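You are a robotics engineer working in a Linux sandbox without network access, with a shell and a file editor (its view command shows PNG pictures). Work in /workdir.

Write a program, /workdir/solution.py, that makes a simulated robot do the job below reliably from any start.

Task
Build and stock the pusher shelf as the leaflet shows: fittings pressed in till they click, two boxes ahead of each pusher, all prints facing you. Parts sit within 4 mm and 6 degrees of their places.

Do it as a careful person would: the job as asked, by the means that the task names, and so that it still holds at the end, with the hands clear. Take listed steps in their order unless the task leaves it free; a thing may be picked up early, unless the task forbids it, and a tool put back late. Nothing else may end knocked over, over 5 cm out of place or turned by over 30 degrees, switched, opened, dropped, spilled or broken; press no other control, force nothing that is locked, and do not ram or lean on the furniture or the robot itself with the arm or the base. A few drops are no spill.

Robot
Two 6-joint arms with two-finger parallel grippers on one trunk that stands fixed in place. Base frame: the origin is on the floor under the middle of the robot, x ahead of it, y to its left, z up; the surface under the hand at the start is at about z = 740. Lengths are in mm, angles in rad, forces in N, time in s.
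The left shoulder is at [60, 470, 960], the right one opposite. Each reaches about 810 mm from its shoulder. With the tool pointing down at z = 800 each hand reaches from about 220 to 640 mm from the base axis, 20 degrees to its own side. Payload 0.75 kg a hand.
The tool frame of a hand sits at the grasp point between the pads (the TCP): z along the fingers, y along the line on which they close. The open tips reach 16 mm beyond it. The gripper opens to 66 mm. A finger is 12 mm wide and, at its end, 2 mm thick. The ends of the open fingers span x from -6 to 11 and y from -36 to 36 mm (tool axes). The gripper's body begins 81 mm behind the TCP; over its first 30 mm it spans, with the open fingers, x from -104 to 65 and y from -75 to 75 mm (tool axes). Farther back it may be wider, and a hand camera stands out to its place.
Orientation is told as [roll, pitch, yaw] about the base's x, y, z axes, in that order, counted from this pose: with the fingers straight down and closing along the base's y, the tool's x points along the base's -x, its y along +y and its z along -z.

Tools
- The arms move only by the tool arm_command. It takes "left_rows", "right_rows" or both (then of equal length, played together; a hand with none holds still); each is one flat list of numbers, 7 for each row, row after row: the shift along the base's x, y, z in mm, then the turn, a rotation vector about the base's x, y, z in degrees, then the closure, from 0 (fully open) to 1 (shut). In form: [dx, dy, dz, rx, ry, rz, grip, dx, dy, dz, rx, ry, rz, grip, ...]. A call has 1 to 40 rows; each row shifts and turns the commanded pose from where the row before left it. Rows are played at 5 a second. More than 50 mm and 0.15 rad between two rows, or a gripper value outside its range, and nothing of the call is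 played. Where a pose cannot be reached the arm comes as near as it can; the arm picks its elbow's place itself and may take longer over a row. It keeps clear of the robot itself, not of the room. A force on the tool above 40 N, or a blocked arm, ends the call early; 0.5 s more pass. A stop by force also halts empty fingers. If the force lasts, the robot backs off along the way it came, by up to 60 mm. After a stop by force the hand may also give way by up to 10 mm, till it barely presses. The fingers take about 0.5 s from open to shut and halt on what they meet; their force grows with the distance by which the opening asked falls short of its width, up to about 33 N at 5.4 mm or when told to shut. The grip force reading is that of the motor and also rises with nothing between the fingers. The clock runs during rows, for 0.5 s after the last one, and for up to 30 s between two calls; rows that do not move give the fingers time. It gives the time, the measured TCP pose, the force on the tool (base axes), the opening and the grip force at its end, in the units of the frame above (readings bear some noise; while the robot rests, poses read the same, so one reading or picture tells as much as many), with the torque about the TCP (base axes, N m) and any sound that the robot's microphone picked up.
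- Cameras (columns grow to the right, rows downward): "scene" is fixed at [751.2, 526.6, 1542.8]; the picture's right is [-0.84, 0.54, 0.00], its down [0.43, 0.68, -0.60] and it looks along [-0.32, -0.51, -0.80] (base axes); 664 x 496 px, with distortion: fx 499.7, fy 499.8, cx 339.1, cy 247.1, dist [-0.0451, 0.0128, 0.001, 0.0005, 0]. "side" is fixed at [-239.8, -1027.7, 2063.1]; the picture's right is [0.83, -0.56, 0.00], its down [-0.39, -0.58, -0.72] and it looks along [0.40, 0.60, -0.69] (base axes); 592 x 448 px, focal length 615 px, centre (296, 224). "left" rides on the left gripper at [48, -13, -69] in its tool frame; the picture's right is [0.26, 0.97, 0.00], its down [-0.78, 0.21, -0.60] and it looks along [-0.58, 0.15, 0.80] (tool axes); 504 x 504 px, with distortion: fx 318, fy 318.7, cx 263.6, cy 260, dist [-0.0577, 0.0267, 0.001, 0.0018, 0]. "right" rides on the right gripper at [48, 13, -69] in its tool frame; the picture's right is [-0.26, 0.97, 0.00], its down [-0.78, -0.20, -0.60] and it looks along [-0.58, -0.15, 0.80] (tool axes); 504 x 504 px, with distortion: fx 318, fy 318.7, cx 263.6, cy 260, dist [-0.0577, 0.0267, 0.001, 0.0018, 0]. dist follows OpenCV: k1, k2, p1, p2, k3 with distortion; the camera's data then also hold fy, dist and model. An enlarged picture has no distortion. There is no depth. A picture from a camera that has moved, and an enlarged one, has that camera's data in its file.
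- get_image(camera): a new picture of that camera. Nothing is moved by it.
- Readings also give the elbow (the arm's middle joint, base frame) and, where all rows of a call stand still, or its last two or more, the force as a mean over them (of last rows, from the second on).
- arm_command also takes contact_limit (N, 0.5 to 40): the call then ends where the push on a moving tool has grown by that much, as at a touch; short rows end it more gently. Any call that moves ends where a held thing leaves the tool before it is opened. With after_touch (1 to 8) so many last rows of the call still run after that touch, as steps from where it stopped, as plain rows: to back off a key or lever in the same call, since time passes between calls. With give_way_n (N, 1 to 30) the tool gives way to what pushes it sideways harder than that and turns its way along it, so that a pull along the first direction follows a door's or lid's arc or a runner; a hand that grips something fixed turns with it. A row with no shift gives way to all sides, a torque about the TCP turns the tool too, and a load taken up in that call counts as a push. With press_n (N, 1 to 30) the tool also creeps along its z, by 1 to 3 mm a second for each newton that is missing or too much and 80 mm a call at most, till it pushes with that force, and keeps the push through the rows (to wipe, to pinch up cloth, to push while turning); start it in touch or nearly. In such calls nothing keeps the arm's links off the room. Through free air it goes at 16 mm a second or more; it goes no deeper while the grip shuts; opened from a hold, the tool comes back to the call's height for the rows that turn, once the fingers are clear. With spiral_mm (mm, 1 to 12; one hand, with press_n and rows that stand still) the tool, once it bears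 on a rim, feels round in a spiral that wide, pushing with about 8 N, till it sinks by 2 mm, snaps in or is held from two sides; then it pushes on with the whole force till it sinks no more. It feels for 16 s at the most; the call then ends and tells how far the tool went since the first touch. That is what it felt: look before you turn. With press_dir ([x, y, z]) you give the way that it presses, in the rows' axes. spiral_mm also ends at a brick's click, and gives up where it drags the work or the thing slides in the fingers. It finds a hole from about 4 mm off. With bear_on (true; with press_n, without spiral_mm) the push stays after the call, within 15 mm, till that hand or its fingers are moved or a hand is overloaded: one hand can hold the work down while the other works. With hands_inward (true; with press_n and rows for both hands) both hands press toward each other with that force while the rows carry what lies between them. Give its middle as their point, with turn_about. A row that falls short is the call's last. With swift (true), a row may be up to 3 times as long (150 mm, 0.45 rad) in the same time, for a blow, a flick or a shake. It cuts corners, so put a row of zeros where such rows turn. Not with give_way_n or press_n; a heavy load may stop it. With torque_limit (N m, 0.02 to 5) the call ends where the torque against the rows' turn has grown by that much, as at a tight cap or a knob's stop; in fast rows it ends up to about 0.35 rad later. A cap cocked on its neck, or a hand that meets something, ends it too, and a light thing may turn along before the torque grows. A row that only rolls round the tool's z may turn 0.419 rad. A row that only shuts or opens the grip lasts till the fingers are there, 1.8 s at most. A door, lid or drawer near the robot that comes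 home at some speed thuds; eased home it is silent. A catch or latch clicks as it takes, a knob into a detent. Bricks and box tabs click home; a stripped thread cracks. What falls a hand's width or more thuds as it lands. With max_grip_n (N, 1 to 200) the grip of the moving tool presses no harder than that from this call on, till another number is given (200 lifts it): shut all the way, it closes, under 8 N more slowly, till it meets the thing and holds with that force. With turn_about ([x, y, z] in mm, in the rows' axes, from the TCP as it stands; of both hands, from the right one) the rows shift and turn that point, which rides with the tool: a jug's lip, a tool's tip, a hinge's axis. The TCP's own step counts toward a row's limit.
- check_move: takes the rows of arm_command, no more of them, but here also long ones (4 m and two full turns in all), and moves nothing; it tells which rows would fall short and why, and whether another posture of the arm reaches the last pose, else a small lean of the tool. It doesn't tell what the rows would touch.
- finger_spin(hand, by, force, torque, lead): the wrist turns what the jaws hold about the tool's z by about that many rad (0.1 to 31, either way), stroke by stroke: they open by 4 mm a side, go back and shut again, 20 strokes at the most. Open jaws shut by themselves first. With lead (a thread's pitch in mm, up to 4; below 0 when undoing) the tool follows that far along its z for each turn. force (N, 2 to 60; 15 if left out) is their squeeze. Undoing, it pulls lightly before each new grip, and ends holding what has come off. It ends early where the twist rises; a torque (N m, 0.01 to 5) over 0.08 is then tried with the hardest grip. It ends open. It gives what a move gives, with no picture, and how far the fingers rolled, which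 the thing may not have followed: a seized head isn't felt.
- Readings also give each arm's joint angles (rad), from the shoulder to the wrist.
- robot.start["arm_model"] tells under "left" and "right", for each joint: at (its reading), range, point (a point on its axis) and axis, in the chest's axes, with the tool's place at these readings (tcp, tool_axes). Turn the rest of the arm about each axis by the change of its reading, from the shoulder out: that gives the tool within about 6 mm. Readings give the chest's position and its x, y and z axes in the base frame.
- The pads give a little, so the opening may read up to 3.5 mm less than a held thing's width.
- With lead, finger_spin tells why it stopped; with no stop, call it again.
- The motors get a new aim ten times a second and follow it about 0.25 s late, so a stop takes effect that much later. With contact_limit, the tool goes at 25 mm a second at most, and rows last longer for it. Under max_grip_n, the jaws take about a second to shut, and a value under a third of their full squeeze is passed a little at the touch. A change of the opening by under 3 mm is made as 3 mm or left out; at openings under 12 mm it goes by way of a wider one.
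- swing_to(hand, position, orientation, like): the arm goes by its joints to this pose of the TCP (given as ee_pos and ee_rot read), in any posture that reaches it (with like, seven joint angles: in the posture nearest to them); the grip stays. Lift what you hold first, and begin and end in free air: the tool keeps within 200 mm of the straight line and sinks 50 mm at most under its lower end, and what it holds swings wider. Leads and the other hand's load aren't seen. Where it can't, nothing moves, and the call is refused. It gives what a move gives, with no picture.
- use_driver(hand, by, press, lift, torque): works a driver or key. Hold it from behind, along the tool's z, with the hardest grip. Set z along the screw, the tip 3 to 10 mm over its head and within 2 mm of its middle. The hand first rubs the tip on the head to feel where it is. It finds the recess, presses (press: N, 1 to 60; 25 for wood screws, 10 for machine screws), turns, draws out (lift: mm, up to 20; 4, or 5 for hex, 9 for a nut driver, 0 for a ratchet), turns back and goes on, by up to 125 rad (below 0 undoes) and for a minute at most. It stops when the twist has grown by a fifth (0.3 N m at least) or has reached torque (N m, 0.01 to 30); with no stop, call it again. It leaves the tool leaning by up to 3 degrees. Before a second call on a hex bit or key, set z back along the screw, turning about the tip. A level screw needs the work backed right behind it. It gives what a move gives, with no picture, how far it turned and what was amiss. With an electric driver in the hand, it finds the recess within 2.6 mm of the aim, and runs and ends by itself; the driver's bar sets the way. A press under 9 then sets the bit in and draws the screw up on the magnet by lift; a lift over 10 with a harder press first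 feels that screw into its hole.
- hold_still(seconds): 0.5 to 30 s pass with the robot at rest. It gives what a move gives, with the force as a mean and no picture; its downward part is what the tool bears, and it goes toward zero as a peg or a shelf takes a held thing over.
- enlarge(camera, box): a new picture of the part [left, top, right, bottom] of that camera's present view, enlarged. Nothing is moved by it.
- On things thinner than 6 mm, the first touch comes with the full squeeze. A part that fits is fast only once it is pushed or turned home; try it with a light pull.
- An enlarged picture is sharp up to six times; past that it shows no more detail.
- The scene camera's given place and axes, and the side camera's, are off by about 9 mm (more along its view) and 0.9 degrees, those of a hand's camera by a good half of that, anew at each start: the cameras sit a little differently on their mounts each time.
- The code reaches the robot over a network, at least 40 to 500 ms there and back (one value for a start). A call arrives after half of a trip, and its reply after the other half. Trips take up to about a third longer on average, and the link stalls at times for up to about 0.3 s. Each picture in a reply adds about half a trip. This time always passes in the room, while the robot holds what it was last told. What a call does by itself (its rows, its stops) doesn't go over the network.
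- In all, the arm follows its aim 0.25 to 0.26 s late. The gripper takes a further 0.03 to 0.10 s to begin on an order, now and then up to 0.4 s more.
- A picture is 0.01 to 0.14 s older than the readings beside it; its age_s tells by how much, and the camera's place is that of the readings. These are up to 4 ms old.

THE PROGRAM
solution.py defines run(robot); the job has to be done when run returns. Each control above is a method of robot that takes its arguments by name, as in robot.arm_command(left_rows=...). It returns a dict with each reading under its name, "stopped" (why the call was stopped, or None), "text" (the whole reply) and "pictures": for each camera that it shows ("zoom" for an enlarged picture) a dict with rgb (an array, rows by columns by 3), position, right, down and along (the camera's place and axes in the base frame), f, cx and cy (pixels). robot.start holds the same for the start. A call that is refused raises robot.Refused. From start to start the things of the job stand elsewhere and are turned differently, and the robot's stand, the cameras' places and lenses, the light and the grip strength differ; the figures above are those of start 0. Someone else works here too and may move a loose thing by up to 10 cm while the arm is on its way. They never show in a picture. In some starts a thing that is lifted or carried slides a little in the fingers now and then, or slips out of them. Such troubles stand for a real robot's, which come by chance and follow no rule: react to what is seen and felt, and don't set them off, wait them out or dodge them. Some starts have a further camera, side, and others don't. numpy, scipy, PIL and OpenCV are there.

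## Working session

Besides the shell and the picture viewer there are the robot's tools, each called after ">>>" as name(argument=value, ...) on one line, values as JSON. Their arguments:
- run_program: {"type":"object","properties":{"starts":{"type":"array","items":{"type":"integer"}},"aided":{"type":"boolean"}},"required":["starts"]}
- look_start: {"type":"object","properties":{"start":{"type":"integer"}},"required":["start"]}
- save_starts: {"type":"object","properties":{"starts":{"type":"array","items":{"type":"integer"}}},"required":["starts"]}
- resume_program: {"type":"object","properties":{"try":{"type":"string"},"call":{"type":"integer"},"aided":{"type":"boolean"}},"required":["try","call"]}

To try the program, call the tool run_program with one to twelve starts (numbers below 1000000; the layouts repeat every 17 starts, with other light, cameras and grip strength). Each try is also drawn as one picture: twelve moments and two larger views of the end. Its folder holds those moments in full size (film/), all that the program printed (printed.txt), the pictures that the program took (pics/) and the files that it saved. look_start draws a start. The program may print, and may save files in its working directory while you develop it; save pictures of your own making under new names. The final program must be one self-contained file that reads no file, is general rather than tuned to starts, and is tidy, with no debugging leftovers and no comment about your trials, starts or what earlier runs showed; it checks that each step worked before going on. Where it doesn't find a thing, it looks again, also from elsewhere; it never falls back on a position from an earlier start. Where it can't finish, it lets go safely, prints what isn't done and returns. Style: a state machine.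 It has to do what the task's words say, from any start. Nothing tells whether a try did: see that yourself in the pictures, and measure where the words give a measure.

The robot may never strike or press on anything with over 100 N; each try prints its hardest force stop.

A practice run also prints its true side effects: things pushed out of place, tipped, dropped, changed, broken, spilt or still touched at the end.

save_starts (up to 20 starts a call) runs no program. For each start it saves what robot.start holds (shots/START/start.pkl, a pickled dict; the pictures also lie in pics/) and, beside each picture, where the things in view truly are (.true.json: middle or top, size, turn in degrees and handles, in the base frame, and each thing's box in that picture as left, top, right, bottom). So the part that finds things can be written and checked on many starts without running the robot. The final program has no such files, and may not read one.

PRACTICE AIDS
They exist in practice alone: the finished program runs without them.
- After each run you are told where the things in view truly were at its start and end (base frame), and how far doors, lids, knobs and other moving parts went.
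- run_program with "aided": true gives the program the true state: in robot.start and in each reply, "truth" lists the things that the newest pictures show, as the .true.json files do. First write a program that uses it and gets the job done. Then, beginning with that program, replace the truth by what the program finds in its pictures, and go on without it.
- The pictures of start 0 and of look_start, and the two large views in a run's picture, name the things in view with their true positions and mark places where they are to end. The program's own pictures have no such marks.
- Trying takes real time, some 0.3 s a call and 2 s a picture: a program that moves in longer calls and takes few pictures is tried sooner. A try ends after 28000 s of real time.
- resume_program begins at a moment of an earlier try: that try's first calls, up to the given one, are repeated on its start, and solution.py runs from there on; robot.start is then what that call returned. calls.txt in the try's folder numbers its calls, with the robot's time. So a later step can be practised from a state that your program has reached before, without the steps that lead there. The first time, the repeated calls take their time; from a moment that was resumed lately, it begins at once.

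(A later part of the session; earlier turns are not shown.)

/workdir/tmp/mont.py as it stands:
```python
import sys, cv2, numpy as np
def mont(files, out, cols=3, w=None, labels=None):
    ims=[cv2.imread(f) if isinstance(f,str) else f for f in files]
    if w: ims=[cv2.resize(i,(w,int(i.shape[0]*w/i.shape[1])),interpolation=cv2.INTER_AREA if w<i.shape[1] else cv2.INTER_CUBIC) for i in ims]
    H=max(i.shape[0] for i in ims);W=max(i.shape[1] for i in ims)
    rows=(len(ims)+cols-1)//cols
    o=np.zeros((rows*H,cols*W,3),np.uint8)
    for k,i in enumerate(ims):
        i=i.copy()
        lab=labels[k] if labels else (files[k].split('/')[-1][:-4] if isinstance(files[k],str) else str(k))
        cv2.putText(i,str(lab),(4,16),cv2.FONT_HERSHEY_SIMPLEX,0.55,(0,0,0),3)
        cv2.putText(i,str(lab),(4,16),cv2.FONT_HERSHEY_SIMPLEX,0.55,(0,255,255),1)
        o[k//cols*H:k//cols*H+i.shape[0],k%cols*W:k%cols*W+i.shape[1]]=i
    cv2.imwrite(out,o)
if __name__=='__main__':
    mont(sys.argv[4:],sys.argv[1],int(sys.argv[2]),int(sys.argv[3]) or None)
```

```bash
cd /workdir; cat dev/lib.py; cat dev/mksights.py; ls runs | tail -30
```

```text
import sys,pickle,glob,json,os,time
sys.path.insert(0,'/workdir/tmp')
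from mont import mont
for _f in sorted(glob.glob('/workdir/src/*.py')): exec(compile(open(_f).read(),_f,'exec'))
np.set_printoptions(suppress=True,precision=2,linewidth=170)
def rundir(run): return run if os.path.isdir(run) else sorted(glob.glob(f'/workdir/runs/*{run}')+glob.glob(f'/workdir/runs/{run}_*'))[-1]
def states(run):
    f=open(rundir(run)+'/states.pkl','rb');out=[]
    while True:
        try: out.append(pickle.load(f))
        except Exception: return out
def start_no(run): return int(rundir(run).split('start')[-1].split('_')[0])
def first_start(run):
    for d in sorted(glob.glob(f'/workdir/runs/*_start{start_no(run)}'))[::-1]:
        if os.path.exists(d+'/calls.pkl'):
            n,kw,r=pickle.load(open(d+'/calls.pkl','rb'))
            if not kw.get('n'):
                for p in r['pictures'].values(): p['rgb']=cv2.imdecode(p['rgb'],1)
                return r
class Pic(dict):
    def __getitem__(s,k):
        v=dict.__getitem__(s,k)
        return cv2.imdecode(v,1) if k=='rgb' and v.ndim<3 else v
def calls(run):
    run=rundir(run)
    f=open(run+'/calls.pkl','rb');out=[]
    while True:
        try: n,kw,r=pickle.load(f)
        except Exception: return out
        if 'pictures' in r: r['pictures']={k:Pic(p) for k,p in r['pictures'].items()}
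        out.append((n,kw,r))
def bgr(rgb,g=0.75): return (255*(rgb[:,:,::-1]/255.)**g).astype(np.uint8)
def truths(st):
    out={}
    for f in glob.glob(f'/workdir/shots/{st}/pics/*.true.json'):
        for t in json.load(open(f))['things']: out[t['name'],tuple(t['centre'])]=t
    return list(out.values())
class FakeRobot:
    def __init__(s,start): s.start=start
def replay(run):
    """yields (index, name, kw, reply, link, arms) with the link's readings kept up to date"""
    C=calls(run);link=Link(FakeRobot(C[0][2]));arms={s:Arm(link,s) for s in SIGN}
    for i,(n,kw,r) in enumerate(C):
        link.readings.update(r);yield i,n,kw,r,link,arms
KIND={'deck':'deck','track':'track','divider':'divider','fence':'fence','strip':'strip','eye':'teal','neck':'purple','hand':'orange'}
def true_thing(t):
    kind=[v for k,v in KIND.items() if k in t['name']][0];c=t['centre'];R=turn(Z,t['yaw']*DEG)
    if kind=='divider' and t['tilt']>45: P=shift(*c)@R@turn(Y,98.4*DEG)@shift(z=-22)
    elif kind=='track': P=shift(c[0],c[1],t['foot_top_z'][0])@R
    else: P=shift(*c)@R@shift(z=-t['size'][2]/2)
    return Thing(kind,P)
def overlay(v,things,k=1,around=(),mask=False):
    im=cv2.resize(bgr(v.image),None,fx=k,fy=k,interpolation=cv2.INTER_CUBIC)
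    if mask:
        m=cv2.resize(v.free,None,fx=k,fy=k,interpolation=cv2.INTER_NEAREST);cs,_=cv2.findContours(m,cv2.RETR_LIST,cv2.CHAIN_APPROX_SIMPLE);cv2.drawContours(im,cs,-1,(255,0,255),1)
    scene=join([t.parts for t in (*things,*around)])+TABLE_TOP+v.others
    for t in things:
        a,b,st=t.outline(v,scene)
        for a,b,s in zip(v.project(apply(t.pose,a)),v.project(apply(t.pose,b)),norm(st)):
            a,b=(a+.5)*k-.5,(b+.5)*k-.5
            cv2.line(im,tuple(((a*.8+b*.2)*16).astype(int)),tuple(((b*.8+a*.2)*16).astype(int)),(0,255,0) if s>.4 else (0,0,255),1,cv2.LINE_AA,4)
    return im
def load_survey():
    O=pickle.load(open('/workdir/tmp/survey.pkl','rb'));R={}
    for st,(V,D) in O.items():
        L=[]
        for d in V:
            v=View.__new__(View);v.__dict__.update(d);v.image=v.image.astype(np.float32);L.append(v)
        R[st]=(L,D)
    return R
def centre(t): return t.hull.corners().mean((0,1))
def err(t,T):
    c=[u for u in T if u.kind==t.kind]
    if not c: return None
    u=min(c,key=lambda u:norm(centre(u)-centre(t)));d=difference(u.pose,t.pose);a=norm(d[3:])
    if t.kind in BOX_LOOKS or t.kind in('divider','fence'): a=min(a,norm(difference(u.pose@turn(Z,np.pi),t.pose)[3:]))
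    return centre(t)-centre(u),a/DEG
def crop(v,t,around=(),k=3,size=300,plain=False):
    im=overlay(v,[] if plain else [t],k,around);p=v.project(t.hull.corners().reshape(-1,3));c=(p.min(0)+p.max(0))/2*k;r=(p.max(0)-p.min(0)).max()/2*k+16
    return cv2.resize(cv2.getRectSubPix(im,(int(2*r),int(2*r)),tuple(map(float,c))),(size,size),interpolation=cv2.INTER_AREA)
def align(K,T):
    """moves the true things into the frame of the found ones"""
    A=[];B=[]
    for k in K:
        c=[u for u in T if u.kind==k.kind]
        if c:
            u=min(c,key=lambda u:norm(centre(u)-centre(k)))
            if norm(centre(u)-centre(k))<25: A.append(centre(u)[:2]);B.append(centre(k)[:2])
    A,B=np.array(A),np.array(B);a,b=A-A.mean(0),B-B.mean(0);th=np.arctan2((a[:,0]*b[:,1]-a[:,1]*b[:,0]).sum(),(a*b).sum())
    G=shift(*B.mean(0))@turn(Z,th)@shift(*-A.mean(0))
    for t in T: t.pose=G@t.pose
    return G
COL={'teal':(160,160,0),'purple':(200,0,130),'orange':(0,130,255),'deck':(0,0,0),'track':(100,100,100),'divider':(255,120,0),'fence':(0,160,0),'strip':(0,0,255),'stand':(0,160,220),'flag':(0,200,200),'leaflet':(180,180,180)}
def top(things,k=0.36,extra=()):
    im=np.full((int(700*k),int(1100*k),3),255,np.uint8);px=lambda P:np.c_[(550-P[:,1])*k,(880-P[:,0])*k].astype(np.int32)
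    for h in SHOULDER: cv2.circle(im,tuple(map(int,px(SHOULDER[h][None])[0])),int(600*k),(220,220,220),1)
    for B,c in [(t.hull,COL[t.kind]) for t in things]+[(b,(0,0,255)) for b in extra]:
        for C in B.corners(): cv2.polylines(im,[cv2.convexHull(px(C))],True,c,1,cv2.LINE_AA)
    for t in things:
        if t.kind=='deck': cv2.polylines(im,[px(apply(t.pose,[(-114,-85,0),(114,-85,0)]))],True,(0,0,0),2,cv2.LINE_AA)
    cv2.rectangle(im,(0,0),(im.shape[1]-1,im.shape[0]-1),(0,0,0))
    return im
exec(open('/workdir/dev/log.py').read().replace('def run(robot)','def dev_run(robot)'))
class Replayer:
    """plays the logged replies back, from a call number on"""
    Refused=ZeroDivisionError
    def __init__(s,run,n=None):
        s.C=calls(run);s.n0=s.C[0][1].get('n',0);s.n=s.n0 if n is None else n;s.start=first_start(run);s.t=0
    def readings(s):
        rd={}
        for c in s.C[:s.n-s.n0+1]: rd.update(c[2])
        return rd
    def __getattr__(s,name):
        def f(**kw):
            s.n+=1
            if s.n-s.n0>=len(s.C): raise StopIteration
            c=s.C[s.n-s.n0]
            if c[0]!=name: raise StopIteration(f'diverged at {s.n}: {name} vs {c[0]}')
            return c[2]
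        return f
def job_at(run,n,name=None):
    """job as it was at the start of the last state begun at or before call n; returns job, state"""
    S=[s for s in states(run) if s[0]<=n and (name is None or s[1]==name)][-1];R=Replayer(run,S[0]);job=Job(R);job.link.readings.update(R.readings());_loads(job,S[2]);_LOG[1]=R
    return job,getattr(job,S[1])
def load_sv(st):
    V,K=pickle.load(open(f'/workdir/tmp/sv{st}.pkl','rb'));L=[]
    for d in V:
        v=View.__new__(View);v.__dict__.update(d);v.image=v.image.astype(np.float32);v.others=NOTHING;L.append(v)
    return L,[Thing(*k) for k in K]

def upto(run,n,name=None,nth=1):
    """replays the state that holds call n up to the nth measure made at or after call n; returns job, views, freedoms, reaches"""
    job,st=job_at(run,n-1,name);inner=job.eyes.measure;box=[]
    def measure(views,fr,reaches,*a):
        if job.link.robot.n>=n:
            box.append((views,fr,reaches))
            if len(box)==nth: raise StopIteration
        return inner(views,fr,reaches,*a)
    job.eyes.measure=measure
    try: st()
    except StopIteration as e:
        if not box: print('stopped early',e,job.link.robot.n)
    del job.eyes.measure
    return (job,*box[-1])
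def show(job,views,things=None,k=1,out='tmp/a.png'):
    things=things or [t for t in job.world.things if t.kind!='leaflet']
    cv2.imwrite('/workdir/'+out,np.hstack([overlay(v,things,k,[t for t in job.world.things if t not in things]) for v in views]))
def film(run,a,b,size=250,cols=5,out='tmp/a.png',step=1):
    C=calls(run);n0=C[0][1].get('n',0);ims=[]
    for i in range(a,min(b+1,n0+len(C))):
        for k,p in C[i-n0][2].get('pictures',{}).items():
            im=cv2.resize(bgr(p['rgb']),(size,size),interpolation=cv2.INTER_AREA);cv2.putText(im,str(i),(3,14),0,.5,(0,0,255),1);ims.append(im)
    ims=ims[::step];ims+=[ims[0]*0]*(-len(ims)%cols);cv2.imwrite('/workdir/'+out,np.vstack([np.hstack(ims[i:i+cols]) for i in range(0,len(ims),cols)]))
def sights(run,n,name):
    """replays a state; gives (call, views, snapshot of things) after each confirm"""
    job,st=job_at(run,n,name);inner=job.eyes.confirm;out=[]
    def confirm(views,*things,**k):
        try: inner(views,*things,**k)
        finally: out.append((job.link.robot.n,[copy.copy(v) for v in views],[copy.copy(t) for t in job.world.things],[job.world.things.index(t) for t in things]))
    job.eyes.confirm=confirm
    try: st()
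    except (Trouble,StopIteration) as e: print('ended',e)
    return out
def panel(S,out='tmp/a.png',size=504,plain=False):
    rows=[]
    for n,views,things,idx in S:
        t=things[idx[-1]];row=[]
        for v in views:
            for shown in ([[]] if plain else [])+[[t]]:
                im=cv2.resize(overlay(v,shown,1,[u for u in things if u is not t]),(size,size),interpolation=cv2.INTER_AREA);cv2.putText(im,str(n),(3,14),0,.5,(0,0,255),1);row.append(im)
        rows.append(np.hstack(row))
    cv2.imwrite('/workdir/'+out,np.vstack(rows))
class _NoRobot:
    start={};Refused=ZeroDivisionError
def load_sight(d):
    R=_NoRobot();R.start=d['rd'];job=Job(R);_loads(job,d['job']);V=[]
    for x in d['views']:
        v=View.__new__(View);v.__dict__.update(x);v.image=cv2.imdecode(x['image'],1);o=job.arms[OTHER[v.side]];v.others=arm_blocks(o.side,o.joints,o.width);V.append(v)
    return job,V,[job.world.things[i] for i in d['things']]
def all_sights(*runs): return [d for f in sorted(glob.glob('/workdir/tmp/sights_*.pkl')) if not runs or any(r in f for r in runs) for d in pickle.load(open(f,'rb'))]
exec(open('/workdir/dev/lib.py').read())
# collects every confirm() of the runs (replayed with the run's own code) into tmp/sights_RUN.pkl
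for run in sys.argv[1:]:
    out=[];SS=states(run);R0=Replayer(run)
    for k,s in enumerate(SS):
        if s[1] not in('insert','fit_in','stock','reach','hand_over','set_down'): continue
        R=R0;R.n=s[0];job=Job(R);job.link.readings.update(R.readings());_loads(job,s[2]);_LOG[1]=R
        inner=job.eyes.confirm
        def confirm(views,*things,**kw):
            V=[dict(v.__dict__,image=cv2.imencode('.png',v.image.astype(np.uint8))[1],others=(v.others.poses,v.others.halves,v.others.looks)) for v in views]
            del job.eyes.confirm
            out.append(dict(run=run,n=R.n,state=s[1],job=_dumps(job),rd={k:v for k,v in job.link.readings.items() if k!='pictures'},views=V,things=[job.world.things.index(t) for t in things],kw=kw,kind=things[-1].kind))
            job.eyes.confirm=confirm
            inner(views,*things,**kw)
        job.eyes.confirm=confirm
        try: getattr(job,s[1])()
        except (Trouble,StopIteration) as e: pass
    pickle.dump(out,open(f'/workdir/tmp/sights_{run}.pkl','wb'));print(run,len(out))
047_start38
047_start39
047_start41
047_start42
047_start45
047_start46
047_start48
048_start51
048_start52
048_start54
048_start55
048_start56
048_start58
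048_start59
048_start62
048_start63
048_start65
049_start63
050_start66
050_start67
050_start68
050_start69
050_start70
050_start71
050_start73
050_start74
050_start76
050_start77
050_start78
050_start81
```

```bash
cd /workdir; cat src/e_plan.py
```

```text
# ---------------------------------------------------------------------------------------------- planning

BUILDER, HELPER = "right", "left"
OTHER = {"left": "right", "right": "left"}
HOME = {side: solve_joints(side, shift(330, 400 * SIGN[side], 1040) @ TOOL_DOWN) for side in SIGN}
FACING_ROBOT = -90 * DEG
UNFIT = -1000.0

Leg = namedtuple("Leg", "side grip target")
Plan = namedtuple("Plan", "score thing step legs")


def levelled(tools):
    """Tool poses rolled about the fingertips until these are nearly at one height, and kept above the table."""
    roll = np.arctan(tools[..., Z, Y] / np.minimum(tools[..., Z, Z], -1e-6))
    tips = tools @ shift(*TIP) @ turn(X, np.clip(roll, -3.5 * DEG, 3.5 * DEG) - roll)
    lowest = tips[..., Z, 3] - 4.8 * abs(tips[..., Z, X]) - 25 * abs(tips[..., Z, Y])
    return shift(z=np.maximum(TABLE - 1 - lowest, 0)) @ tips @ shift(*-TIP)


def one_grip(family, index):
    return family._replace(pose=family.pose[index], merit=family.merit[index])


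class World:
    """Where everything is, and what the arms can do among it."""

    def __init__(self, arms):
        self.arms = arms
        self.deck = self.stand = None
        self.things = []
        self.bounds = np.array([[200.0, -520.0], [850.0, 580.0]])
        self.random = np.random.default_rng(0)

    @property
    def holders(self):
        return {arm.load.thing: arm for arm in self.arms.values() if arm.load}

    @property
    def built(self):
        return [thing for thing in self.things if thing.base and thing.base is self.deck]

    @property
    def loose(self):
        """The parts that are still to be built in and that no hand holds."""
        wanted = {step.kind for step in STEPS}
        return [thing for thing in self.things if thing.kind in wanted and thing not in (*self.built, *self.holders)]

    @property
    def aboard(self):
        """The parts that are on the deck, in their seats or not."""
        return self.built + [thing for thing in self.loose if not thing.base and thing.hull.gap(self.deck.hull, 5) < 5
                             and thing.hull.corners()[..., Z].min() > TABLE + 3]

    def local_pose(self, thing):
        """A thing's pose in the frame of what carries it: a tool, a base or the table."""
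        return self.holders[thing].load.pose if thing in self.holders else thing.seat if thing.base else thing.pose

    def likely_pose(self, thing):
        """The same before a new look: fingers and slots hold a thing straight, whatever the last look told."""
        if thing in self.holders:
            return squared(self.holders[thing].load.pose, self.holders[thing].load.grip)
        return IN_STAND[thing.kind] if thing.base and thing.base is self.stand else self.local_pose(thing)

    def set_local_poses(self, poses):
        """Sets such poses, and moves held and seated things along with what carries them."""
        for thing, pose in poses.items():
            thing.pose = pose
        for thing, arm in self.holders.items():
            arm.load = arm.load._replace(pose=poses.get(thing, arm.load.pose))
            thing.pose = arm.tool @ arm.load.pose
        for thing in self.things:
            if thing.base:
                thing.put_on(thing.base, poses.get(thing, thing.seat))

    def on_deck(self, thing):
        return invert(self.deck.pose) @ thing.pose

    def expect_in_stand(self, kinds):
        for kind in kinds:
            self.things.append(Thing(kind, None))
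            self.things[-1].put_on(self.stand, IN_STAND[kind])

    def has_room_for(self, thing):
        """Whether a thing could be where it seems to be: not inside another one, nor behind the leaflet's foot."""
        boards = [other for other in self.things if other.kind == "leaflet"]
        places = [apply(invert(board.pose), thing.middle) for board in boards]
        return (thing.hull.gap(join([other.hull for other in self.things if other not in boards]), 5) > -3
                and not any(abs(x) < 210 and y > -5 for x, y, _ in places))

    def obstacles(self, *left_out):
        """The things, what may stand beyond them to either side, and the plate that the arms stand on."""
        (_, right), (_, left) = self.bounds
        beyond = blocks(BLACK, (200, 1000, right - 400, right - 45, TABLE, TABLE + 90),
                        (200, 1000, left + 45, left + 400, TABLE, TABLE + 40))
        return join([thing.hull for thing in self.things if thing not in (*left_out, *self.holders)]) + beyond + ROBOT_PLATE

    # -- single poses and ways between them

    def rate(self, side, ways, opening, obstacles, touched=None):
        """How good each way (a row of tool poses) is: the room around the hand, in the joints, and little lean."""
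        joints = solve_joints(side, ways)
        room = joint_room(joints).min(1)
        scores = np.full(len(ways), UNFIT)
        fit_ones = np.flatnonzero((room > 0) & (ways[:, :, Z, Z].max(1) < -0.6))
        body = arm_blocks(side, joints[fit_ones], opening)
        gap = body.gap(obstacles, 8).min(1, initial=8)
        clear = (gap > 0.5) & (HAND.at(ways[fit_ones]).gap(TABLE_TOP + self.deck.hull, 6).min(1, initial=6) > 5)
        if touched:
            clear &= body.gap(touched, 2).min(1, initial=2) > 1
        lean = np.arccos(-ways[fit_ones, -1, Z, Z].clip(-1, 1))
        scores[fit_ones] = np.where(clear, 4 * np.sqrt(abs(gap)) + 20 * np.minimum(room[fit_ones], 0.3) - 7 * lean, UNFIT)
        return scores

    def route(self, arm, goal):
        """Joint angles that lead the arm clear of everything to its goal, or None."""
        side, start = arm.side, arm.joints
        obstacles = self.obstacles() + TABLE_TOP + self.arms[OTHER[side]].blocks().grown(20)
        ends = np.array([start, goal])
        tools, end_gaps = tool_pose(side, ends), arm.blocks(ends).gap(obstacles, 25)

        def is_clear(first, last, care):
            joints = np.linspace(first, last, int(abs(last - first).max() / 0.03) + 2)
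            away = norm(apply(tool_pose(side, joints), TIP)[:, None] - apply(tools, TIP))
            needed = np.minimum(18 * care, (end_gaps - 3 + 0.25 * care * away).min(1))
            return (arm.blocks(joints).gap(obstacles, 20) >= needed).all()

        def exits(end, tool, care):
            options = solve_joints(side, np.array([raised(side, tool @ shift(z=-back), height) for back, height
                                                   in ((0, 40), (0, 90), (0, 150), (80, 0), (80, 70))]))
            return [end] + [joints for joints in options if joint_room(joints) > -0.1 and is_clear(end, joints, care)]

        for care in (1, 0.45):
            pairs = list(itertools.product(*(exits(end, tool, care) for end, tool in zip(ends, tools))))
            ways = [[start, first, *via, last, goal] for first, last in pairs
                    for via in ([], [HOME[side]], [(HOME[side] + (first + last) / 2) / 2])]
            for way in sorted(ways, key=lambda way: norm(np.diff(way, axis=0) * [3, 3, 3, 1, 1, 0.5]).sum()):
                if all(is_clear(first, last, care) for first, last in zip(way[1:-2], way[2:-1])):
                    return [last for first, last in zip(way, way[1:]) if abs(last - first).max() > 1e-4] or [goal]
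        return None

    def viewpoint(self, arm, target, azimuth, elevation, distance, roll=0.0, points=None, also=NOTHING):
        """Joint angles from which the hand's camera sees the target about as asked, and sees these points."""
        tried = np.array(list(itertools.product((0, -15, 15, -30, 30, -50, 50), (0, -10, 10, -20, 20), (0, -50, 50, 110), (0, -35, 35))))
        azimuths, elevations, distances, rolls = (tried + (azimuth, elevation, distance, roll)).T
        cameras = (shift(*target) @ turn(Z, azimuths * DEG) @ turn(Y, elevations * DEG) @ shift(x=-distances)
                   @ turn(X, rolls * DEG) @ turn(Y, -18 * DEG) @ make_pose([[0, 0, 1], [1, 0, 0], [0, 1, 0]], (0, 0, 0)))
        joints = solve_joints(arm.side, cameras @ invert(arm.mount))
        costs = norm(tried * [1, 1.3, 0.25, 0.6])
        obstacles = self.obstacles() + TABLE_TOP + also.grown(15)
        best, least = None, np.inf
        for k in (k for k in np.argsort(costs) if joint_room(joints[k]) > 0.08):
            if costs[k] >= least:
                break
            if arm.blocks(joints[k]).gap(obstacles, 31) > 30:
                hidden = 0
                if points is not None:
                    rays = points - cameras[k, :3, 3]
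                    scene = join([thing.parts for thing in self.things]) + also
                    hidden = (scene.trace(cameras[k, :3, 3], unit(rays))[0] < norm(rays) - 3).mean()
                if costs[k] + 120 * hidden < least and (also is NOTHING or self.route(arm, joints[k])):
                    best, least = joints[k], costs[k] + 120 * hidden
        return best

    def touch(self, side, thing, point, slide=(0, 0, 0)):
        """The best grip, with its merit, for the shut fingertips to press on a point of a thing and slide it."""
        place = apply(thing.pose, point)
        toward = np.arctan2(*(place - SHOULDER[side])[1::-1])
        way, lean, spin = np.array(list(itertools.product((0, -30, 30), range(0, 51, 5), range(0, 360, 20)))).T * DEG
        tips = turn(Z, toward + way) @ turn(Y, -lean) @ turn(Z, spin) @ TOOL_DOWN
        tools = shift(*place) @ tips @ shift(4.8 * np.clip(tips[:, Z, X] / 0.1, -1, 1)) @ shift(*-TIP)
        under = thing.shape.hull.at(shift(z=-4) @ thing.pose)
        scores = self.rate(side, np.stack([shift(z=30) @ tools, tools], 1), 0, self.obstacles(thing, self.deck), under)
        scores += np.minimum(self.rate(side, shift(*slide) @ tools[:, None], 0, self.obstacles(thing, self.deck)), 0)
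        thinnest = thing.shape.hull.halves[-1, :2].argmin()
        across = abs(tools[:, :3, Y] @ thing.pose[:3, thinnest])
        if thing.kind == "track":
            scores += 8 * across
        elif thing.shape.hull.halves[-1, thinnest] < 3 and thing.pose[Z, Z] > 0.9:
            scores += UNFIT * (across > 0.45)
        scores -= 8 * lean + 0.5 * abs(solve_joints(side, tools)[:, 5] - self.arms[side].joints[5])
        return Grip(invert(thing.pose) @ tools[scores.argmax()], 0, 0, scores.max())

    # -- grips

    def pick_scores(self, side, thing, pose, wanted=None):
        """For each family of grips, how well each (wanted) one takes the thing at this pose."""
        scores, obstacles = [], self.obstacles(thing)
        for k, family in enumerate(GRIPS[thing.kind]):
            tools = pose @ family.pose
            chosen = (abs(tools[:, Z, Y]) < 0.2) & (tools[:, Z, Z] < -0.6) & (True if wanted is None else wanted[k] > UNFIT / 2)
            ways = shift(z=np.array([50, 22, 0])) @ levelled(tools[chosen])[:, None]
            scores.append(np.full(len(tools), UNFIT))
            scores[k][chosen] = family.merit[chosen] + self.rate(side, ways, family.opening, obstacles, thing.shape.hull.at(pose))
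        return scores

    def best_pick(self, thing, pose, sides=SIGN):
        return max(scores.max() for side in sides for scores in self.pick_scores(side, thing, pose))

    def seat_scores(self, thing, step, flip):
        """For each family of grips, how well each one brings the thing to its seat."""
        poses = self.deck.pose @ way_in(step) @ turn(Z, flip)
        yielding = [other for other in self.built if (step.kind, other.kind) == ("fence", "track")
                    or step.kind == "strip" or step.kind in BOX_LOOKS and abs(other.seat - step.seat)[X, 3] < 5]
        obstacles = self.obstacles(thing, self.deck, *yielding)
        scores = [np.full(len(family.pose), UNFIT) for family in GRIPS[thing.kind]]
        for k, family in enumerate(GRIPS[thing.kind][:2 if thing.kind == "track" else 1]):
            scores[k] = family.merit + self.rate(BUILDER, poses @ family.pose[:, None], family.width + 7, obstacles)
        return scores

    @staticmethod
    def best_grip(thing, *score_lists):
        sums = [sum(scores) for scores in zip(*score_lists)]
        k = int(np.argmax([scores.max() for scores in sums]))
        return sums[k].max(), one_grip(GRIPS[thing.kind][k], sums[k].argmax())

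    @staticmethod
    def good_grips(thing, scores, count):
        ranked = sorted(((score, k, i) for k, family in enumerate(scores) for i, score in enumerate(family)
                         if score > UNFIT / 2), reverse=True)
        return [(score, one_grip(GRIPS[thing.kind][k], i)) for score, k, i in ranked[:count]]

    # -- whole transfers

    def spots(self, thing, up, obstacles, sides):
        """Free places within these arms' reach where the thing could lie with a given side up, the best first."""
        places = self.random.uniform(*self.bounds, (12000, 2))
        reaches = np.array([norm(places - SHOULDER[side][:2]) for side in sides])
        yaws = self.random.integers(0, 4, len(places)) * np.pi / 2 + self.random.choice([0, 0, 0, -0.3, 0.3, 0.75], len(places))
        poses = on_table(*places.T, yaws) @ max(thing.shape.rests, key=lambda rest: rest[Z, :3] @ up)
        corners = np.array([apply(poses, corner)[:, :2] for corner in thing.shape.hull.corners().reshape(-1, 3)])
        inside = ((corners >= self.bounds[0]) & (corners <= self.bounds[1])).all((0, 2)) & (reaches.max(0) < 700)
        gaps = thing.shape.hull.at(poses[inside]).gap(obstacles, 30)
        brink = np.maximum(self.bounds[0, X] + 30 - corners[..., X].min(0), 0)
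        costs = (np.maximum(reaches, 540).sum(0) + 0.1 * norm(places - thing.pose[:2, 3]) + 1.5 * brink)[inside] - 3 * gaps
        return poses[inside][[k for k in np.argsort(costs)[:1500] if gaps[k] > 11]]

    def plan_by_table(self, thing, seats=None, keep_out=NOTHING):
        """Puts the thing down where the builder can take it for its seat; without seats, just out of the way."""
        best = Plan(UNFIT, thing, None, [])
        for side in SIGN:
            picks = self.pick_scores(side, thing, thing.pose)
            if max(map(np.max, picks)) < UNFIT / 2:
                continue
            tested = 0
            for pose in self.spots(thing, thing.pose[Z, :3], self.obstacles(thing) + keep_out, (side, BUILDER if seats else side))[:400]:
                score, grip = self.best_grip(thing, picks, self.pick_scores(side, thing, pose, picks))
                if seats and score > best.score:
                    score = min(score, max(self.best_grip(thing, seat, self.pick_scores(BUILDER, thing, pose, seat))[0] for seat in seats))
                if score > best.score:
                    best = Plan(score, thing, None, [Leg(side, grip, pose)])
                tested += best.score > UNFIT / 2
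                if tested > 50:
                    break
        return best

    def plan_put_down(self, arm):
        """Gets rid of what an arm holds: back into the stand, or onto a free place."""
        thing, grip, _ = arm.load
        obstacles = self.obstacles(thing)
        slots = [self.stand.pose @ IN_STAND[thing.kind]] if thing.kind in IN_STAND else []
        for poses in (slots, self.spots(thing, -grip.pose[:3, Z], obstacles, [arm.side])):
            tools = np.array(poses).reshape(-1, 1, 4, 4) @ grip.pose
            scores = self.rate(arm.side, shift(z=np.array([50, 22, 0])) @ tools, grip.opening, obstacles)
            if scores.max(initial=UNFIT) > UNFIT / 2:
                return Plan(scores.max(), thing, None, [Leg(arm.side, grip, poses[scores.argmax()])])
        raise Trouble(f"there is no place to put the {thing.kind} down")

    def plan_drag(self, thing):
        """Draws a flat thing with a fingertip to where a hand can take it."""
        best = Plan(UNFIT, thing, None, [])
        middle = thing.shape.hull.poses[-1, :3, 3] + thing.shape.hull.halves[-1] * np.round(thing.pose[Z, :3])
        for side, bearing, length in itertools.product(SIGN, np.arange(0, 360, 20) * DEG, (50, 90, 130, 170, 220, 280)):
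            slide = length * np.array([np.cos(bearing), np.sin(bearing), 0])
            poses = between(thing.pose, shift(*slide) @ thing.pose, 8)
            gaps = thing.shape.hull.at(poses).gap(self.obstacles(thing), 25)
            score = self.best_pick(thing, poses[-1], [side]) + 0.3 * gaps[2:].min() - length / 40
            if score > best.score and gaps.min() > min(8, gaps[0] - 1):
                grip = self.touch(side, thing, middle, slide)
                if grip.merit > UNFIT / 2:
                    best = Plan(score, thing, None, [Leg(side, grip, poses)])
        return best

    def meeting(self, thing, grips):
        """The best pose in the air for the thing to pass between hands with these grips, and its score."""
        left, right = (grips[side].pose[:3, Z] for side in ("left", "right"))
        down, across = unit(left + right), unit(right - left)
        upright = make_pose([np.cross(across, -down), across, -down], (0, 0, 0))
        middle = np.mean([apply(grip.pose, TIP) for grip in grips.values()], 0)
        x, y, yaw, pitch, roll = np.array(list(itertools.product(
            (380, 470), (-40, 40), (-0.7, -0.35, 0, 0.35, 0.7), (0, -0.35, -0.7), (-0.4, 0, 0.4)))).T
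        poses = shift(x, y, TABLE + 190) @ turn(Z, yaw) @ turn(Y, pitch) @ turn(X, roll) @ upright @ shift(*-middle)
        joints = {side: solve_joints(side, (poses @ grip.pose)[:, None] @ shift(z=np.array([0, -70]))) for side, grip in grips.items()}
        room = np.minimum(*(joint_room(way).min(1) for way in joints.values()))
        for k in (k for k in np.argsort(-room)[:6] if room[k] > 0.05):
            bodies = [arm_blocks(side, joints[side][k, 0], grips[side].opening) for side in SIGN]
            if (bodies[0].gap(bodies[1], 8) > 7
                    and (bodies[0] + bodies[1] + thing.shape.hull.at(poses[k])).gap(self.obstacles(thing), 26) > 25):
                return 20 * min(room[k], 0.3), poses[k]
        return UNFIT, None

    def handovers(self, thing, giver, held, taken):
        """Ways to pass the thing from one of the held grips to one of the taken ones: score, both grips, pose."""
        pairs = []
        for (first, give), (second, take) in itertools.product(held, taken):
            if -0.5 < give.pose[:3, Z] @ take.pose[:3, Z] < 0.62 and norm(apply(give.pose, TIP) - apply(take.pose, TIP)) > 25:
                pairs.append((first + second, give, take))
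        found = []
        for score, give, take in sorted(pairs, key=lambda pair: -pair[0])[:400]:
            hands = [(fingers(grip.opening) + HAND).at(grip.pose) for grip in (give, take)]
            gap = hands[0].gap(hands[1], 25)
            if gap > 10:
                room, pose = self.meeting(thing, {giver: give, OTHER[giver]: take})
                if pose is not None:
                    found.append((score + room + 0.3 * gap - 13.5, give, take, pose))
                if len(found) > 12:
                    break
        return found

    def plan_by_hand(self, thing, step, picks, seat, flip):
        """Passes the thing from the helper to the builder; if need be from the builder to the helper first."""
        target = step.seat @ turn(Z, flip)
        finals = self.good_grips(thing, seat, 40)
        plans = [Plan(score, thing, step, [Leg(HELPER, give, pose), Leg(BUILDER, take, target)]) for score, give, take, pose
                 in self.handovers(thing, HELPER, self.good_grips(thing, picks[HELPER], 80), finals)]
        if not plans and max(map(np.max, picks[BUILDER])) > UNFIT / 2:
            every = self.good_grips(thing, [family.merit + self.random.uniform(8, 14, len(family.merit))
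                                            for family in GRIPS[thing.kind]], 400)
            for score, middle, take, second in self.handovers(thing, HELPER, every, finals[:10]):
                plans += [Plan(min(score, other) - 5, thing, step,
                               [Leg(BUILDER, give, first), Leg(HELPER, middle, second), Leg(BUILDER, take, target)])
                          for other, give, _, first in self.handovers(thing, BUILDER, self.good_grips(thing, picks[BUILDER], 40), [(12, middle)])]
        return max(plans, key=lambda plan: plan.score, default=Plan(UNFIT, thing, step, []))

    def plan_part(self, steps, things, direct_only=False):
        """The best plan to bring one of the things toward the seat of one of the steps."""
        flips = (0, np.pi) if things[0].kind in REVERSIBLE else (0,)
        seats = [(step, flip, self.seat_scores(things[0], step, flip)) for step in steps for flip in flips]
        seats = [entry for entry in seats if max(map(np.max, entry[2])) > UNFIT / 2]
        picks = {thing: {side: self.pick_scores(side, thing, thing.pose) for side in SIGN} for thing in things}
        plans = [Plan(UNFIT, None, None, [])]
        for thing, (step, flip, seat) in itertools.product(things, seats):
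            score, grip = self.best_grip(thing, picks[thing][BUILDER], seat)
            plans.append(Plan(score, thing, step, [Leg(BUILDER, grip, step.seat @ turn(Z, flip))]))
        for thing in sorted(things, key=lambda thing: -max(map(np.max, picks[thing][HELPER] + picks[thing][BUILDER]))):
            if direct_only or not seats or max(plan.score for plan in plans) > 14:
                break
            first = [entry for entry in seats if entry[0] is seats[0][0]]
            if thing.pose[Z, Z] > 0.9 and thing.kind not in IN_STAND:
                plan = self.plan_by_table(thing, [seat for _, _, seat in first])
                plans.append(plan._replace(score=plan.score - 4 - 10 * thing.moves))
            if max(plan.score for plan in plans) < 14:
                for step, flip, seat in first:
                    plan = self.plan_by_hand(thing, step, picks[thing], seat, flip)
                    plans.append(plan._replace(score=plan.score - 8))
        if seats and not direct_only and max(plan.score for plan in plans) < UNFIT / 2:
            plans += [self.plan_drag(thing) for thing in things if thing.hull.corners()[..., Z].max() < TABLE + 20]
        best = max(plans, key=lambda plan: plan.score)
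        return best if best.score > UNFIT / 2 else None

    # -- the deck's place

    @staticmethod
    def stretch(deck_poses):
        """How far the builder has to reach for the far side of the deck; a lean of the tool helps only straight ahead."""
        way = apply(deck_poses, (DIVIDER_X[0], -10, 0))[..., :2] - SHOULDER[BUILDER][:2]
        return np.maximum(norm(way), norm(way - (90, 0)) + 59)

    def deck_is_placed(self, strictly=False):
        """Whether it faces the robot within reach; once the building is under way, more is let pass."""
        stretch, askew, gap = (655, 4 * DEG, 8) if strictly or len(self.built) < 4 else (680, 12 * DEG, -5)
        return (self.stretch(self.deck.pose) < stretch and abs(wrap(yaw_of(self.deck.pose) - FACING_ROBOT)) < askew
                and self.deck.hull.gap(self.stand.hull, 20) > gap)

    def deck_way(self):
        """Poses that slide and turn the deck to a place within reach; for each, the things in its way."""
        (x, y), yaw = self.deck.pose[:2, 3], yaw_of(self.deck.pose)
        angle = wrap(FACING_ROBOT - yaw)
        hull = self.deck.shape.hull
        fixed = join([thing.hull for thing in self.things if thing.kind in ("stand", "leaflet")])
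        loose = [thing for thing in self.loose if not thing.base]
        efforts = np.array([600 if self.best_pick(thing, thing.pose) < UNFIT / 2 else 50 if thing.kind == "track" else 110 for thing in loose])
        grid = np.array(list(itertools.product(np.arange(380, 660, 12.0), np.arange(-240, 140, 15.0))))
        goals = on_table(*grid.T, FACING_ROBOT)
        ends = grid[(self.stretch(goals) < 642) & (hull.at(goals).gap(fixed, 25) > 22)]
        pivots = np.array([[x, y]])
        if abs(angle) > 12 * DEG:
            turning = hull.at(on_table(grid[:, :1], grid[:, 1:], yaw + np.linspace(0, angle, 9))).gap(fixed, 30).min(1)
            pivots = np.concatenate([pivots, grid[turning > min(12, turning.max() - 2)]])

        def way(pivot, end):
            marks = np.array([(x, y, yaw), (*pivot, yaw), (*pivot, yaw + angle), (*end, yaw + angle)])
            marks = marks[[0, 3]] if len(pivots) == 1 else marks
            return on_table(*np.concatenate([marks[:1]] + [np.linspace(a, b, int(norm((b - a) * [1, 1, 145]) / 12) + 2)[1:]
                                                            for a, b in zip(marks, marks[1:])]).T)

        def length(pivot, end):
            return norm(pivot - (x, y)) + norm(end - pivot) + 0.8 * max(self.stretch(on_table(*end, FACING_ROBOT)), 600)

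        options = [(pivot, end) for pivot in pivots for end in sorted(ends, key=lambda end: length(pivot, end))[:60 // len(pivots) + 2]]
        best, least = None, np.inf
        for pivot, end in sorted(options, key=lambda option: length(*option))[:300]:
            poses = way(pivot, end)
            swept = hull.at(poses)
            gaps = swept.gap(fixed, 8)
            if length(pivot, end) < least and gaps.min() >= min(7, gaps[0] - 1):
                gaps = np.array([swept.gap(thing.hull, 14) for thing in loose])
                blocked = gaps < np.minimum(13, gaps[:, :1] - 1)
                cost = length(pivot, end) + efforts @ blocked.any(1)
                if cost < least:
                    best, least = (poses, [[loose[i] for i in np.flatnonzero(column)] for column in blocked.T]), cost
        if best is None:
            raise Trouble("there is no room to bring the deck within reach")
        return best

    def plan_stroke(self, poses):
        """The hand and grip that take the deck farthest along these poses, and the poses that they manage.

        Only upright fingers can turn the deck: leaning ones ride up out of its shallow pockets.
        """
        riders = join([thing.shape.hull.at(thing.seat) for thing in self.built])
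        obstacles, plans = self.obstacles(self.deck, *self.built), []
        for side, family in itertools.product(SIGN, GRIPS["deck"]):
            usable = np.flatnonzero((fingers(family.opening) + HAND).at(family.pose).gap(riders, 3) > 2)
            ways = poses @ family.pose[usable, None]
            counts = np.cumprod(joint_room(solve_joints(side, ways)) > 0.05, 1).sum(1)
            marks = np.linspace(0, np.maximum(counts - 1, 0), 7, axis=1).astype(int)
            ways, ends = ways[np.arange(len(ways))[:, None], marks], poses[marks[:, -1]]
            levers, travel = apply(ways[:, 0], TIP)[:, :2] - poses[0, :2, 3], unit(ends[:, :2, 3] - poses[0, :2, 3])
            turning = np.minimum(abs(wrap(yaw_of(ends) - yaw_of(poses[0]))) / 0.4, 1)
            leans = np.arccos(-family.pose[usable, Z, Z].clip(-1, 1))
            askew = (abs(levers[:, X] * travel[:, Y] - levers[:, Y] * travel[:, X])
                     + turning * (0.4 * norm(levers) + 320 * np.maximum(leans - 15 * DEG, 0)))
            scores = 0.5 * self.rate(side, np.concatenate([shift(z=40) @ ways[:, :1], ways], 1), family.opening, obstacles)
            scores += 14 * counts / len(poses) + family.merit[usable] - askew / 8 + UNFIT * (counts < min(4, len(poses)))
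            scores += self.random.normal(0, 0.3 * min(self.deck.moves, 5), len(scores))
            plans += [Plan(scores[k], self.deck, None, [Leg(side, one_grip(family, usable[k]), poses[:counts[k]])])
                      for k in np.flatnonzero(scores > UNFIT / 4)]
        return max(plans, key=lambda plan: plan.score, default=None)

    def plan_clearing(self, things, keep_out):
        """Takes one of the things out of a zone, or else takes away a box that fills its only place."""
        boxes = [thing for thing in self.loose if thing.kind in BOX_LOOKS]
        for thing in things:
            plan = self.plan_by_table(thing, keep_out=keep_out)
            if plan.score > UNFIT / 2:
                return plan
        for thing, box in itertools.product(things, boxes):
            if box is not thing and box.moves < 2:
                without = copy.copy(self)
                without.things = [other for other in self.things if other is not box]
                wish = without.plan_by_table(thing, keep_out=keep_out)
                if wish.score > UNFIT / 2:
                    places = [thing.shape.hull.at(pose).grown(15) for pose in (thing.pose, wish.legs[0].target)]
                    plan = self.plan_by_table(box, keep_out=keep_out + join(places))
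                    if plan.score > UNFIT / 2:
                        return plan
        return None

    def plan_deck(self, track_steps):
        """What to do next to get the deck to its place: slide it, or clear its way."""
        poses, blockers = self.deck_way()
        free = next((k for k, things in enumerate(blockers) if things), len(poses))
        if free == len(poses):
            return self.plan_stroke(poses)
        in_the_way = list(dict.fromkeys(thing for things in blockers for thing in things))
        tracks = [thing for thing in in_the_way if thing.kind == "track"]
        squared = abs(wrap(yaw_of(poses[0]) - FACING_ROBOT)) < 6 * DEG
        seating = self.plan_part(track_steps, tracks, direct_only=True) if tracks and squared else None
        if seating and seating.score > 25:
            return seating
        swept = join([self.deck.shape.hull.at(pose).grown(4) for pose in (*poses[::2], poses[-1])])
        return (self.plan_clearing(in_the_way, swept) or free > 4 and self.plan_stroke(poses[:free - 1])
                or seating or tracks and self.plan_part(track_steps, tracks))
```

```bash
cd /workdir; cat src/d_arm.py; cat tmp/mk.log; pgrep -af mksights
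```

```text
# -------------------------------------------------------------------------------------------------- arms

Load = namedtuple("Load", "thing grip pose")
LEVER = np.array([1, 1, 1, 200, 200, 200])


def squared(pose, grip):
    """A thing's pose in the tool frame, once the fingers have centred it and squared it up between them."""
    pinch = shift(*apply(grip.pose, TIP))
    slip = difference(invert(grip.pose) @ pinch, pose @ pinch) * [1, 0, 1, 0, 1, 0]
    return shift(*TIP) @ twist(slip) @ shift(*-TIP) @ invert(grip.pose)


class Link:
    """The robot's controls, with its newest readings and what it has heard."""

    def __init__(self, robot):
        self.robot = robot
        self.readings = dict(robot.start)
        self.clicks = 0

    def call(self, control, **arguments):
        try:
            reply = getattr(self.robot, control)(**arguments)
        except self.robot.Refused as refusal:
            raise Trouble(f"{control} was refused: {refusal}") from refusal
        self.readings.update(reply)
        self.clicks += any(sound in str(reply.get("heard")) for sound in ("snap", "click"))
        return reply


class Arm:
    """One arm.  Its joints and its tool are the true ones: the readings plus the calibrated offsets.

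    A joint rests below the motor's aim by its sag, and trails it by its play, so the aim is kept count of.
    """

    SAG = np.array([0, -18, -11, 0, 1, 0]) * 1e-3
    PLAY = np.array([4, 13, 7, 2.5, 1.5, 5]) * 1e-3
    STIFFNESS = np.array([200.0, 265.0, 227.0, 40.0, 37.0, 25.0])

    def __init__(self, link, side):
        self.link, self.side = link, side
        self.offsets = self.usual_offsets = np.zeros(6)
        self.aim, self.burden = self.read_joints, np.zeros(6)
        self.closure = 0.0
        self.load = None
        along = unit(np.array([-0.577, 0.1526 * SIGN[side], 0.8024]))
        right = unit(np.array([0.1526 * SIGN[side], 0.577, 0.0]))
        self.mount = make_pose(np.array([right, np.cross(along, right), along]).T, [47.9, -12.7 * SIGN[side], -69.1])

    def reading(self, name):
        return np.array(self.link.readings[f"{self.side}_{name}"], float)

    @property
    def read_joints(self):
        rotation = Rotation.from_euler("xyz", self.reading("ee_rot")).as_matrix()
        return solve_joints(self.side, make_pose(rotation, self.reading("ee_pos")) @ TOOL_DOWN)

    @property
    def joints(self):
        return self.read_joints + self.offsets

    @property
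    def lead(self):
        return self.aim - self.read_joints

    @property
    def tool(self):
        return tool_pose(self.side, self.joints)

    @property
    def width(self):
        return float(self.reading("width"))

    @property
    def is_bearing(self):
        return self.reading("contact_force")[Z] > 9

    @property
    def holding(self):
        """Whether the fingers still have the width of their load between them."""
        return self.load is not None and max(0.6, self.load.grip.width - 4) < self.width < self.load.grip.width + 3

    def blocks(self, joints=None):
        """The arm with its load, now or at other joint angles."""
        joints = self.joints if joints is None else joints
        body = arm_blocks(self.side, joints, self.width)
        return body + self.load.thing.shape.hull.at(tool_pose(self.side, joints) @ self.load.pose) if self.load else body

    def send(self, rows, **options):
        """Plays rows of shifts and turns; a stop, a pose out of reach or a lost load is trouble."""
        for first in range(0, len(rows), 40):
            flat = [float(value) for row in rows[first:first + 40] for value in (*row, self.closure)]
            reply = self.link.call("arm_command", **{f"{self.side}_rows": flat}, **options)
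            short, lost = "out of reach" in reply["text"] and not options, self.load and not self.holding
            if reply["stopped"] or short or lost or options:
                self.aim, self.burden = self.read_joints - self.SAG * bool(reply["stopped"]), np.zeros(6)
            if self.load:
                self.load.thing.pose = self.tool @ self.load.pose
            if lost:
                raise Trouble(f"the {self.load.thing.kind} has left the {self.side} hand")
            if short:
                raise Trouble(f"the {self.side} arm cannot reach that far")
            if reply["stopped"] and not options and (self.load or "left the tool" not in reply["stopped"]):
                raise Trouble(f"the {self.side} arm was stopped: {reply['stopped']}")

    def play(self, aims, stride):
        """Moves the motors' aim through joint angles."""
        rows, aims = [], [self.aim, *(np.array(aims) - self.offsets)]
        for first, last in zip(aims, aims[1:]):
            for count in itertools.count(1):
                poses = tool_pose(self.side, np.linspace(first, last, count + 1) + self.SAG)
                steps = difference(poses[:-1], poses[1:])
                if norm(steps[:, :3]).max() <= stride and norm(steps[:, 3:]).max() <= min(0.14, stride / 200):
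                    break
            rows += list(steps / [1, 1, 1, DEG, DEG, DEG]) + [np.zeros(6)] * (stride > 30)
        self.aim = aims[-1]
        self.send(rows + [np.zeros(6)] * (1 + (stride > 10)))

    def follow(self, path, stride=45.0, free=True):
        """Moves through joint angles, leading each joint by its play; a free move also corrects the count of the aim."""
        self.offsets = self.usual_offsets + (self.offsets - self.usual_offsets) * np.exp(-norm(path[-1] - self.joints) ** 2)
        mark, lead, aims = self.joints, np.clip(self.lead, -self.PLAY, self.PLAY), []
        for joints in path:
            moving = abs(joints - mark) > 0.001
            mark, lead = np.where(moving, joints, mark), np.where(moving, np.sign(joints - mark) * self.PLAY, lead)
            aims.append(joints + lead)
        self.play(aims, stride)
        if free:
            self.aim = self.aim - np.clip(0.45 * (path[-1] - self.joints), -stride / 1500, stride / 1500)

    def line_to(self, goal, stride):
        path = solve_joints(self.side, between(self.tool, goal, int(norm(difference(self.tool, goal) * LEVER) / stride) + 1))
        if joint_room(path[1:]).min() < min(-0.15, joint_room(path[0])):
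            raise Trouble(f"the {self.side} arm cannot reach that far")
        return path[1:]

    def go_straight(self, goal, stride=20.0, free=True):
        self.follow(self.line_to(goal, stride), stride * 1.2, free)

    def haul(self, goal):
        """Moves the tool in a straight line and keeps up the force that it exerts."""
        self.play(self.line_to(goal, 10.0) + self.lead, 12.0)

    def home_in(self, goal, point=TIP, tolerance=1.0, tries=3, height_weight=0.7):
        """Brings a point of the tool frame, and the yaw, to their goal; gives what is left.

        Small errors are taken up by the wrist and the shoulder alone, as the other joints stick.  Where the
        tool bears on something, it goes no lower.
        """
        weights, wanted_place = np.array([1, 1, height_weight, 70]), apply(goal, point)
        for attempt in itertools.count():
            if self.is_bearing:
                goal = shift(z=max((apply(self.tool, point) - apply(goal, point))[Z], 0)) @ goal
            error = difference(self.tool @ shift(*point), goal @ shift(*point))[[0, 1, 2, 5]]
            if abs(error * weights).max() < tolerance or attempt == tries:
                if self.is_bearing:
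                    self.ease()
                return wanted_place - apply(self.tool, point)
            if norm(error[:2]) > 3:
                change = solve_joints(self.side, goal) - self.joints
            else:
                slopes = jacobian(self.side, self.joints, point)[[0, 1, 2, 5]]
                used, wanted = ([1, 3, 4, 5], [0, 1, 2, 3]) if abs(error * weights)[Z] > 0.7 * tolerance else ([3, 4, 5], [0, 1, 3])
                change = np.zeros(6)
                change[used] = np.linalg.solve(slopes[wanted][:, used], error[wanted])
            self.follow([self.joints + change], 8.0)

    def rise(self, height):
        self.go_straight(raised(self.side, self.tool, height))

    def back_off(self):
        """Draws an empty hand back along its fingers, and lifts a full one, as far as the joints allow."""
        ways = ((0, 50), (25, 40)) if self.load else ((65, 0), (40, 30), (0, 60))
        goals = [raised(self.side, self.tool @ shift(z=-back), height) for back, height in ways]
        self.go_straight(max(goals, key=lambda goal: min(joint_room(solve_joints(self.side, goal)), -0.05)))

    def push(self, force, point=TIP):
        """Leans on a point with this much more downward force, giving each joint its share."""
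        torques = jacobian(self.side, self.joints, point)[Z] * -force / 1000
        self.play([self.joints + self.lead + torques / self.STIFFNESS], 4.0)

    def press(self, limit, point=TIP):
        """Pushes down harder and harder, till something clicks or the force is at its limit."""
        clicks = self.link.clicks
        for _ in range(int(limit / 5) + 2):
            if self.link.clicks > clicks or self.reading("contact_force")[Z] > limit - 2:
                break
            self.push(5, point)

    def touch_down(self):
        """Lowers the tool till it sinks no more."""
        for _ in range(4):
            height = self.tool[Z, 3]
            self.go_straight(shift(z=-3) @ self.tool, 4.0, free=False)
            if self.tool[Z, 3] > height - 1.2:
                break
        if self.is_bearing:
            self.ease()

    def take_weight(self, force):
        """Pulls up with this force, and from then on counts that pull as sag."""
        self.go_straight(shift(z=1) @ self.tool, 4.0, free=False)
        aim = self.aim
        self.push(-force)
        self.aim, self.burden = aim, self.aim - aim

    def feel_in(self, force):
        """Feels round for the opening that the load stands on the rim of."""
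        self.send([np.zeros(6)], press_n=force, spiral_mm=4, press_dir=[0, 0, -1])

    def ease(self):
        """Takes back the force that the tool exerts."""
        self.aim, self.burden = self.aim + self.burden, np.zeros(6)
        self.play([self.joints], 10.0)

    def open_to(self, width):
        closure = float(np.clip(1 - width / FULL_OPENING, 0, 1))
        if closure != self.closure:
            self.closure = closure
            self.send([np.zeros(6)])

    def take(self, thing, grip):
        self.open_to(0)
        self.load = Load(thing, grip, squared(invert(self.tool) @ thing.pose, grip))
        if not self.holding:
            raise Trouble(f"the {self.side} hand has missed the {thing.kind}")
        thing.base = None

    def let_go(self, play):
        self.load = None
        self.open_to(self.width + play)
```

```bash
cd /workdir; export OMP_NUM_THREADS=1 OPENBLAS_NUM_THREADS=1; python3 dev/brief.py 050_start76 | cut -c1-220 | head -120
```

```text
 0:calibrate 14:survey
[64 t=130] reach track None score 23 [(right, 30, 15)] 70:pick 72:set_down
[80 t=196] reach track None score 28 [(right, 30, 8)] 90:pick 92:set_down !!set_down the track has left the right hand 93:recover 95:search
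[133 t=322] reach purple None score 35 [(right, 28, 0)] !!reach the purple is not where it was 136:recover 137:search
[175 t=452] reach track None score 34 [(right, 30, 0)] 182:pick 184:set_down
[191 t=512] reach orange None score 35 [(right, 28, 0)] 198:pick 200:set_down
[207 t=542] reach deck None score -3 [(left, 9.5, 15)] 218:slide_deck
[235 t=586] reach deck None score -3 [(left, 41, 15)] 245:slide_deck
[262 t=630] reach deck None score -4 [(left, 9.5, 23)] 274:slide_deck
[291 t=678] reach deck None score -3 [(right, 25.7, 15)] 305:slide_deck
[322 t=728] reach deck None score -4 [(left, 9.5, 8)] 335:slide_deck
[352 t=779] reach deck None score -3 [(left, 8.2, 8)] 362:slide_deck
[371 t=814] reach deck None score -7 [(left, 9.5, 30)] 381:slide_deck
[398 t=854] reach deck None score -6 [(right, 41, 45)] 408:slide_deck
[421 t=895] reach deck None score -1 [(right, 41, 23)] 429:slide_deck
[440 t=929] reach deck None score 1 [(right, 41, 23)] 450:slide_deck
[461 t=963] reach deck None score 1 [(right, 41, 30)] 471:slide_deck
[484 t=1003] reach deck None score -3 [(right, 41, 30)] 494:slide_deck !!slide_deck the deck does not come to its place 494:recover 497:search
[536 t=1113] reach deck None score 3 [(right, 41, 23)] 546:slide_deck
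[557 t=1176] reach deck None score 4 [(right, 41, 23)] 565:slide_deck
[576 t=1207] reach deck None score 9 [(right, 41, 15)] 585:slide_deck
[600 t=1245] reach deck None score 11 [(right, 41, 15)] 609:slide_deck
[626 t=1287] reach deck None score 15 [(right, 41, 15)] 638:slide_deck
[655 t=1335] reach track right track score 32 [(right, 30, 0)] !!reach the right hand does not get down to the track 666:recover 668:search
[706 t=1443] reach track right track score 32 [(right, 30, 0)] 713:pick 715:insert 719:fit_in 732:press_home SNAP
[743 t=1542] reach track middle track score 27 [(right, 30, 8)] 752:pick 754:insert 758:fit_in 769:press_home SNAP !!choose no track is known 779:recover 780:search !!choose no track is known 811:recover 811:search !!cho
END 991 2191.8 cpu 407 MB 669
```

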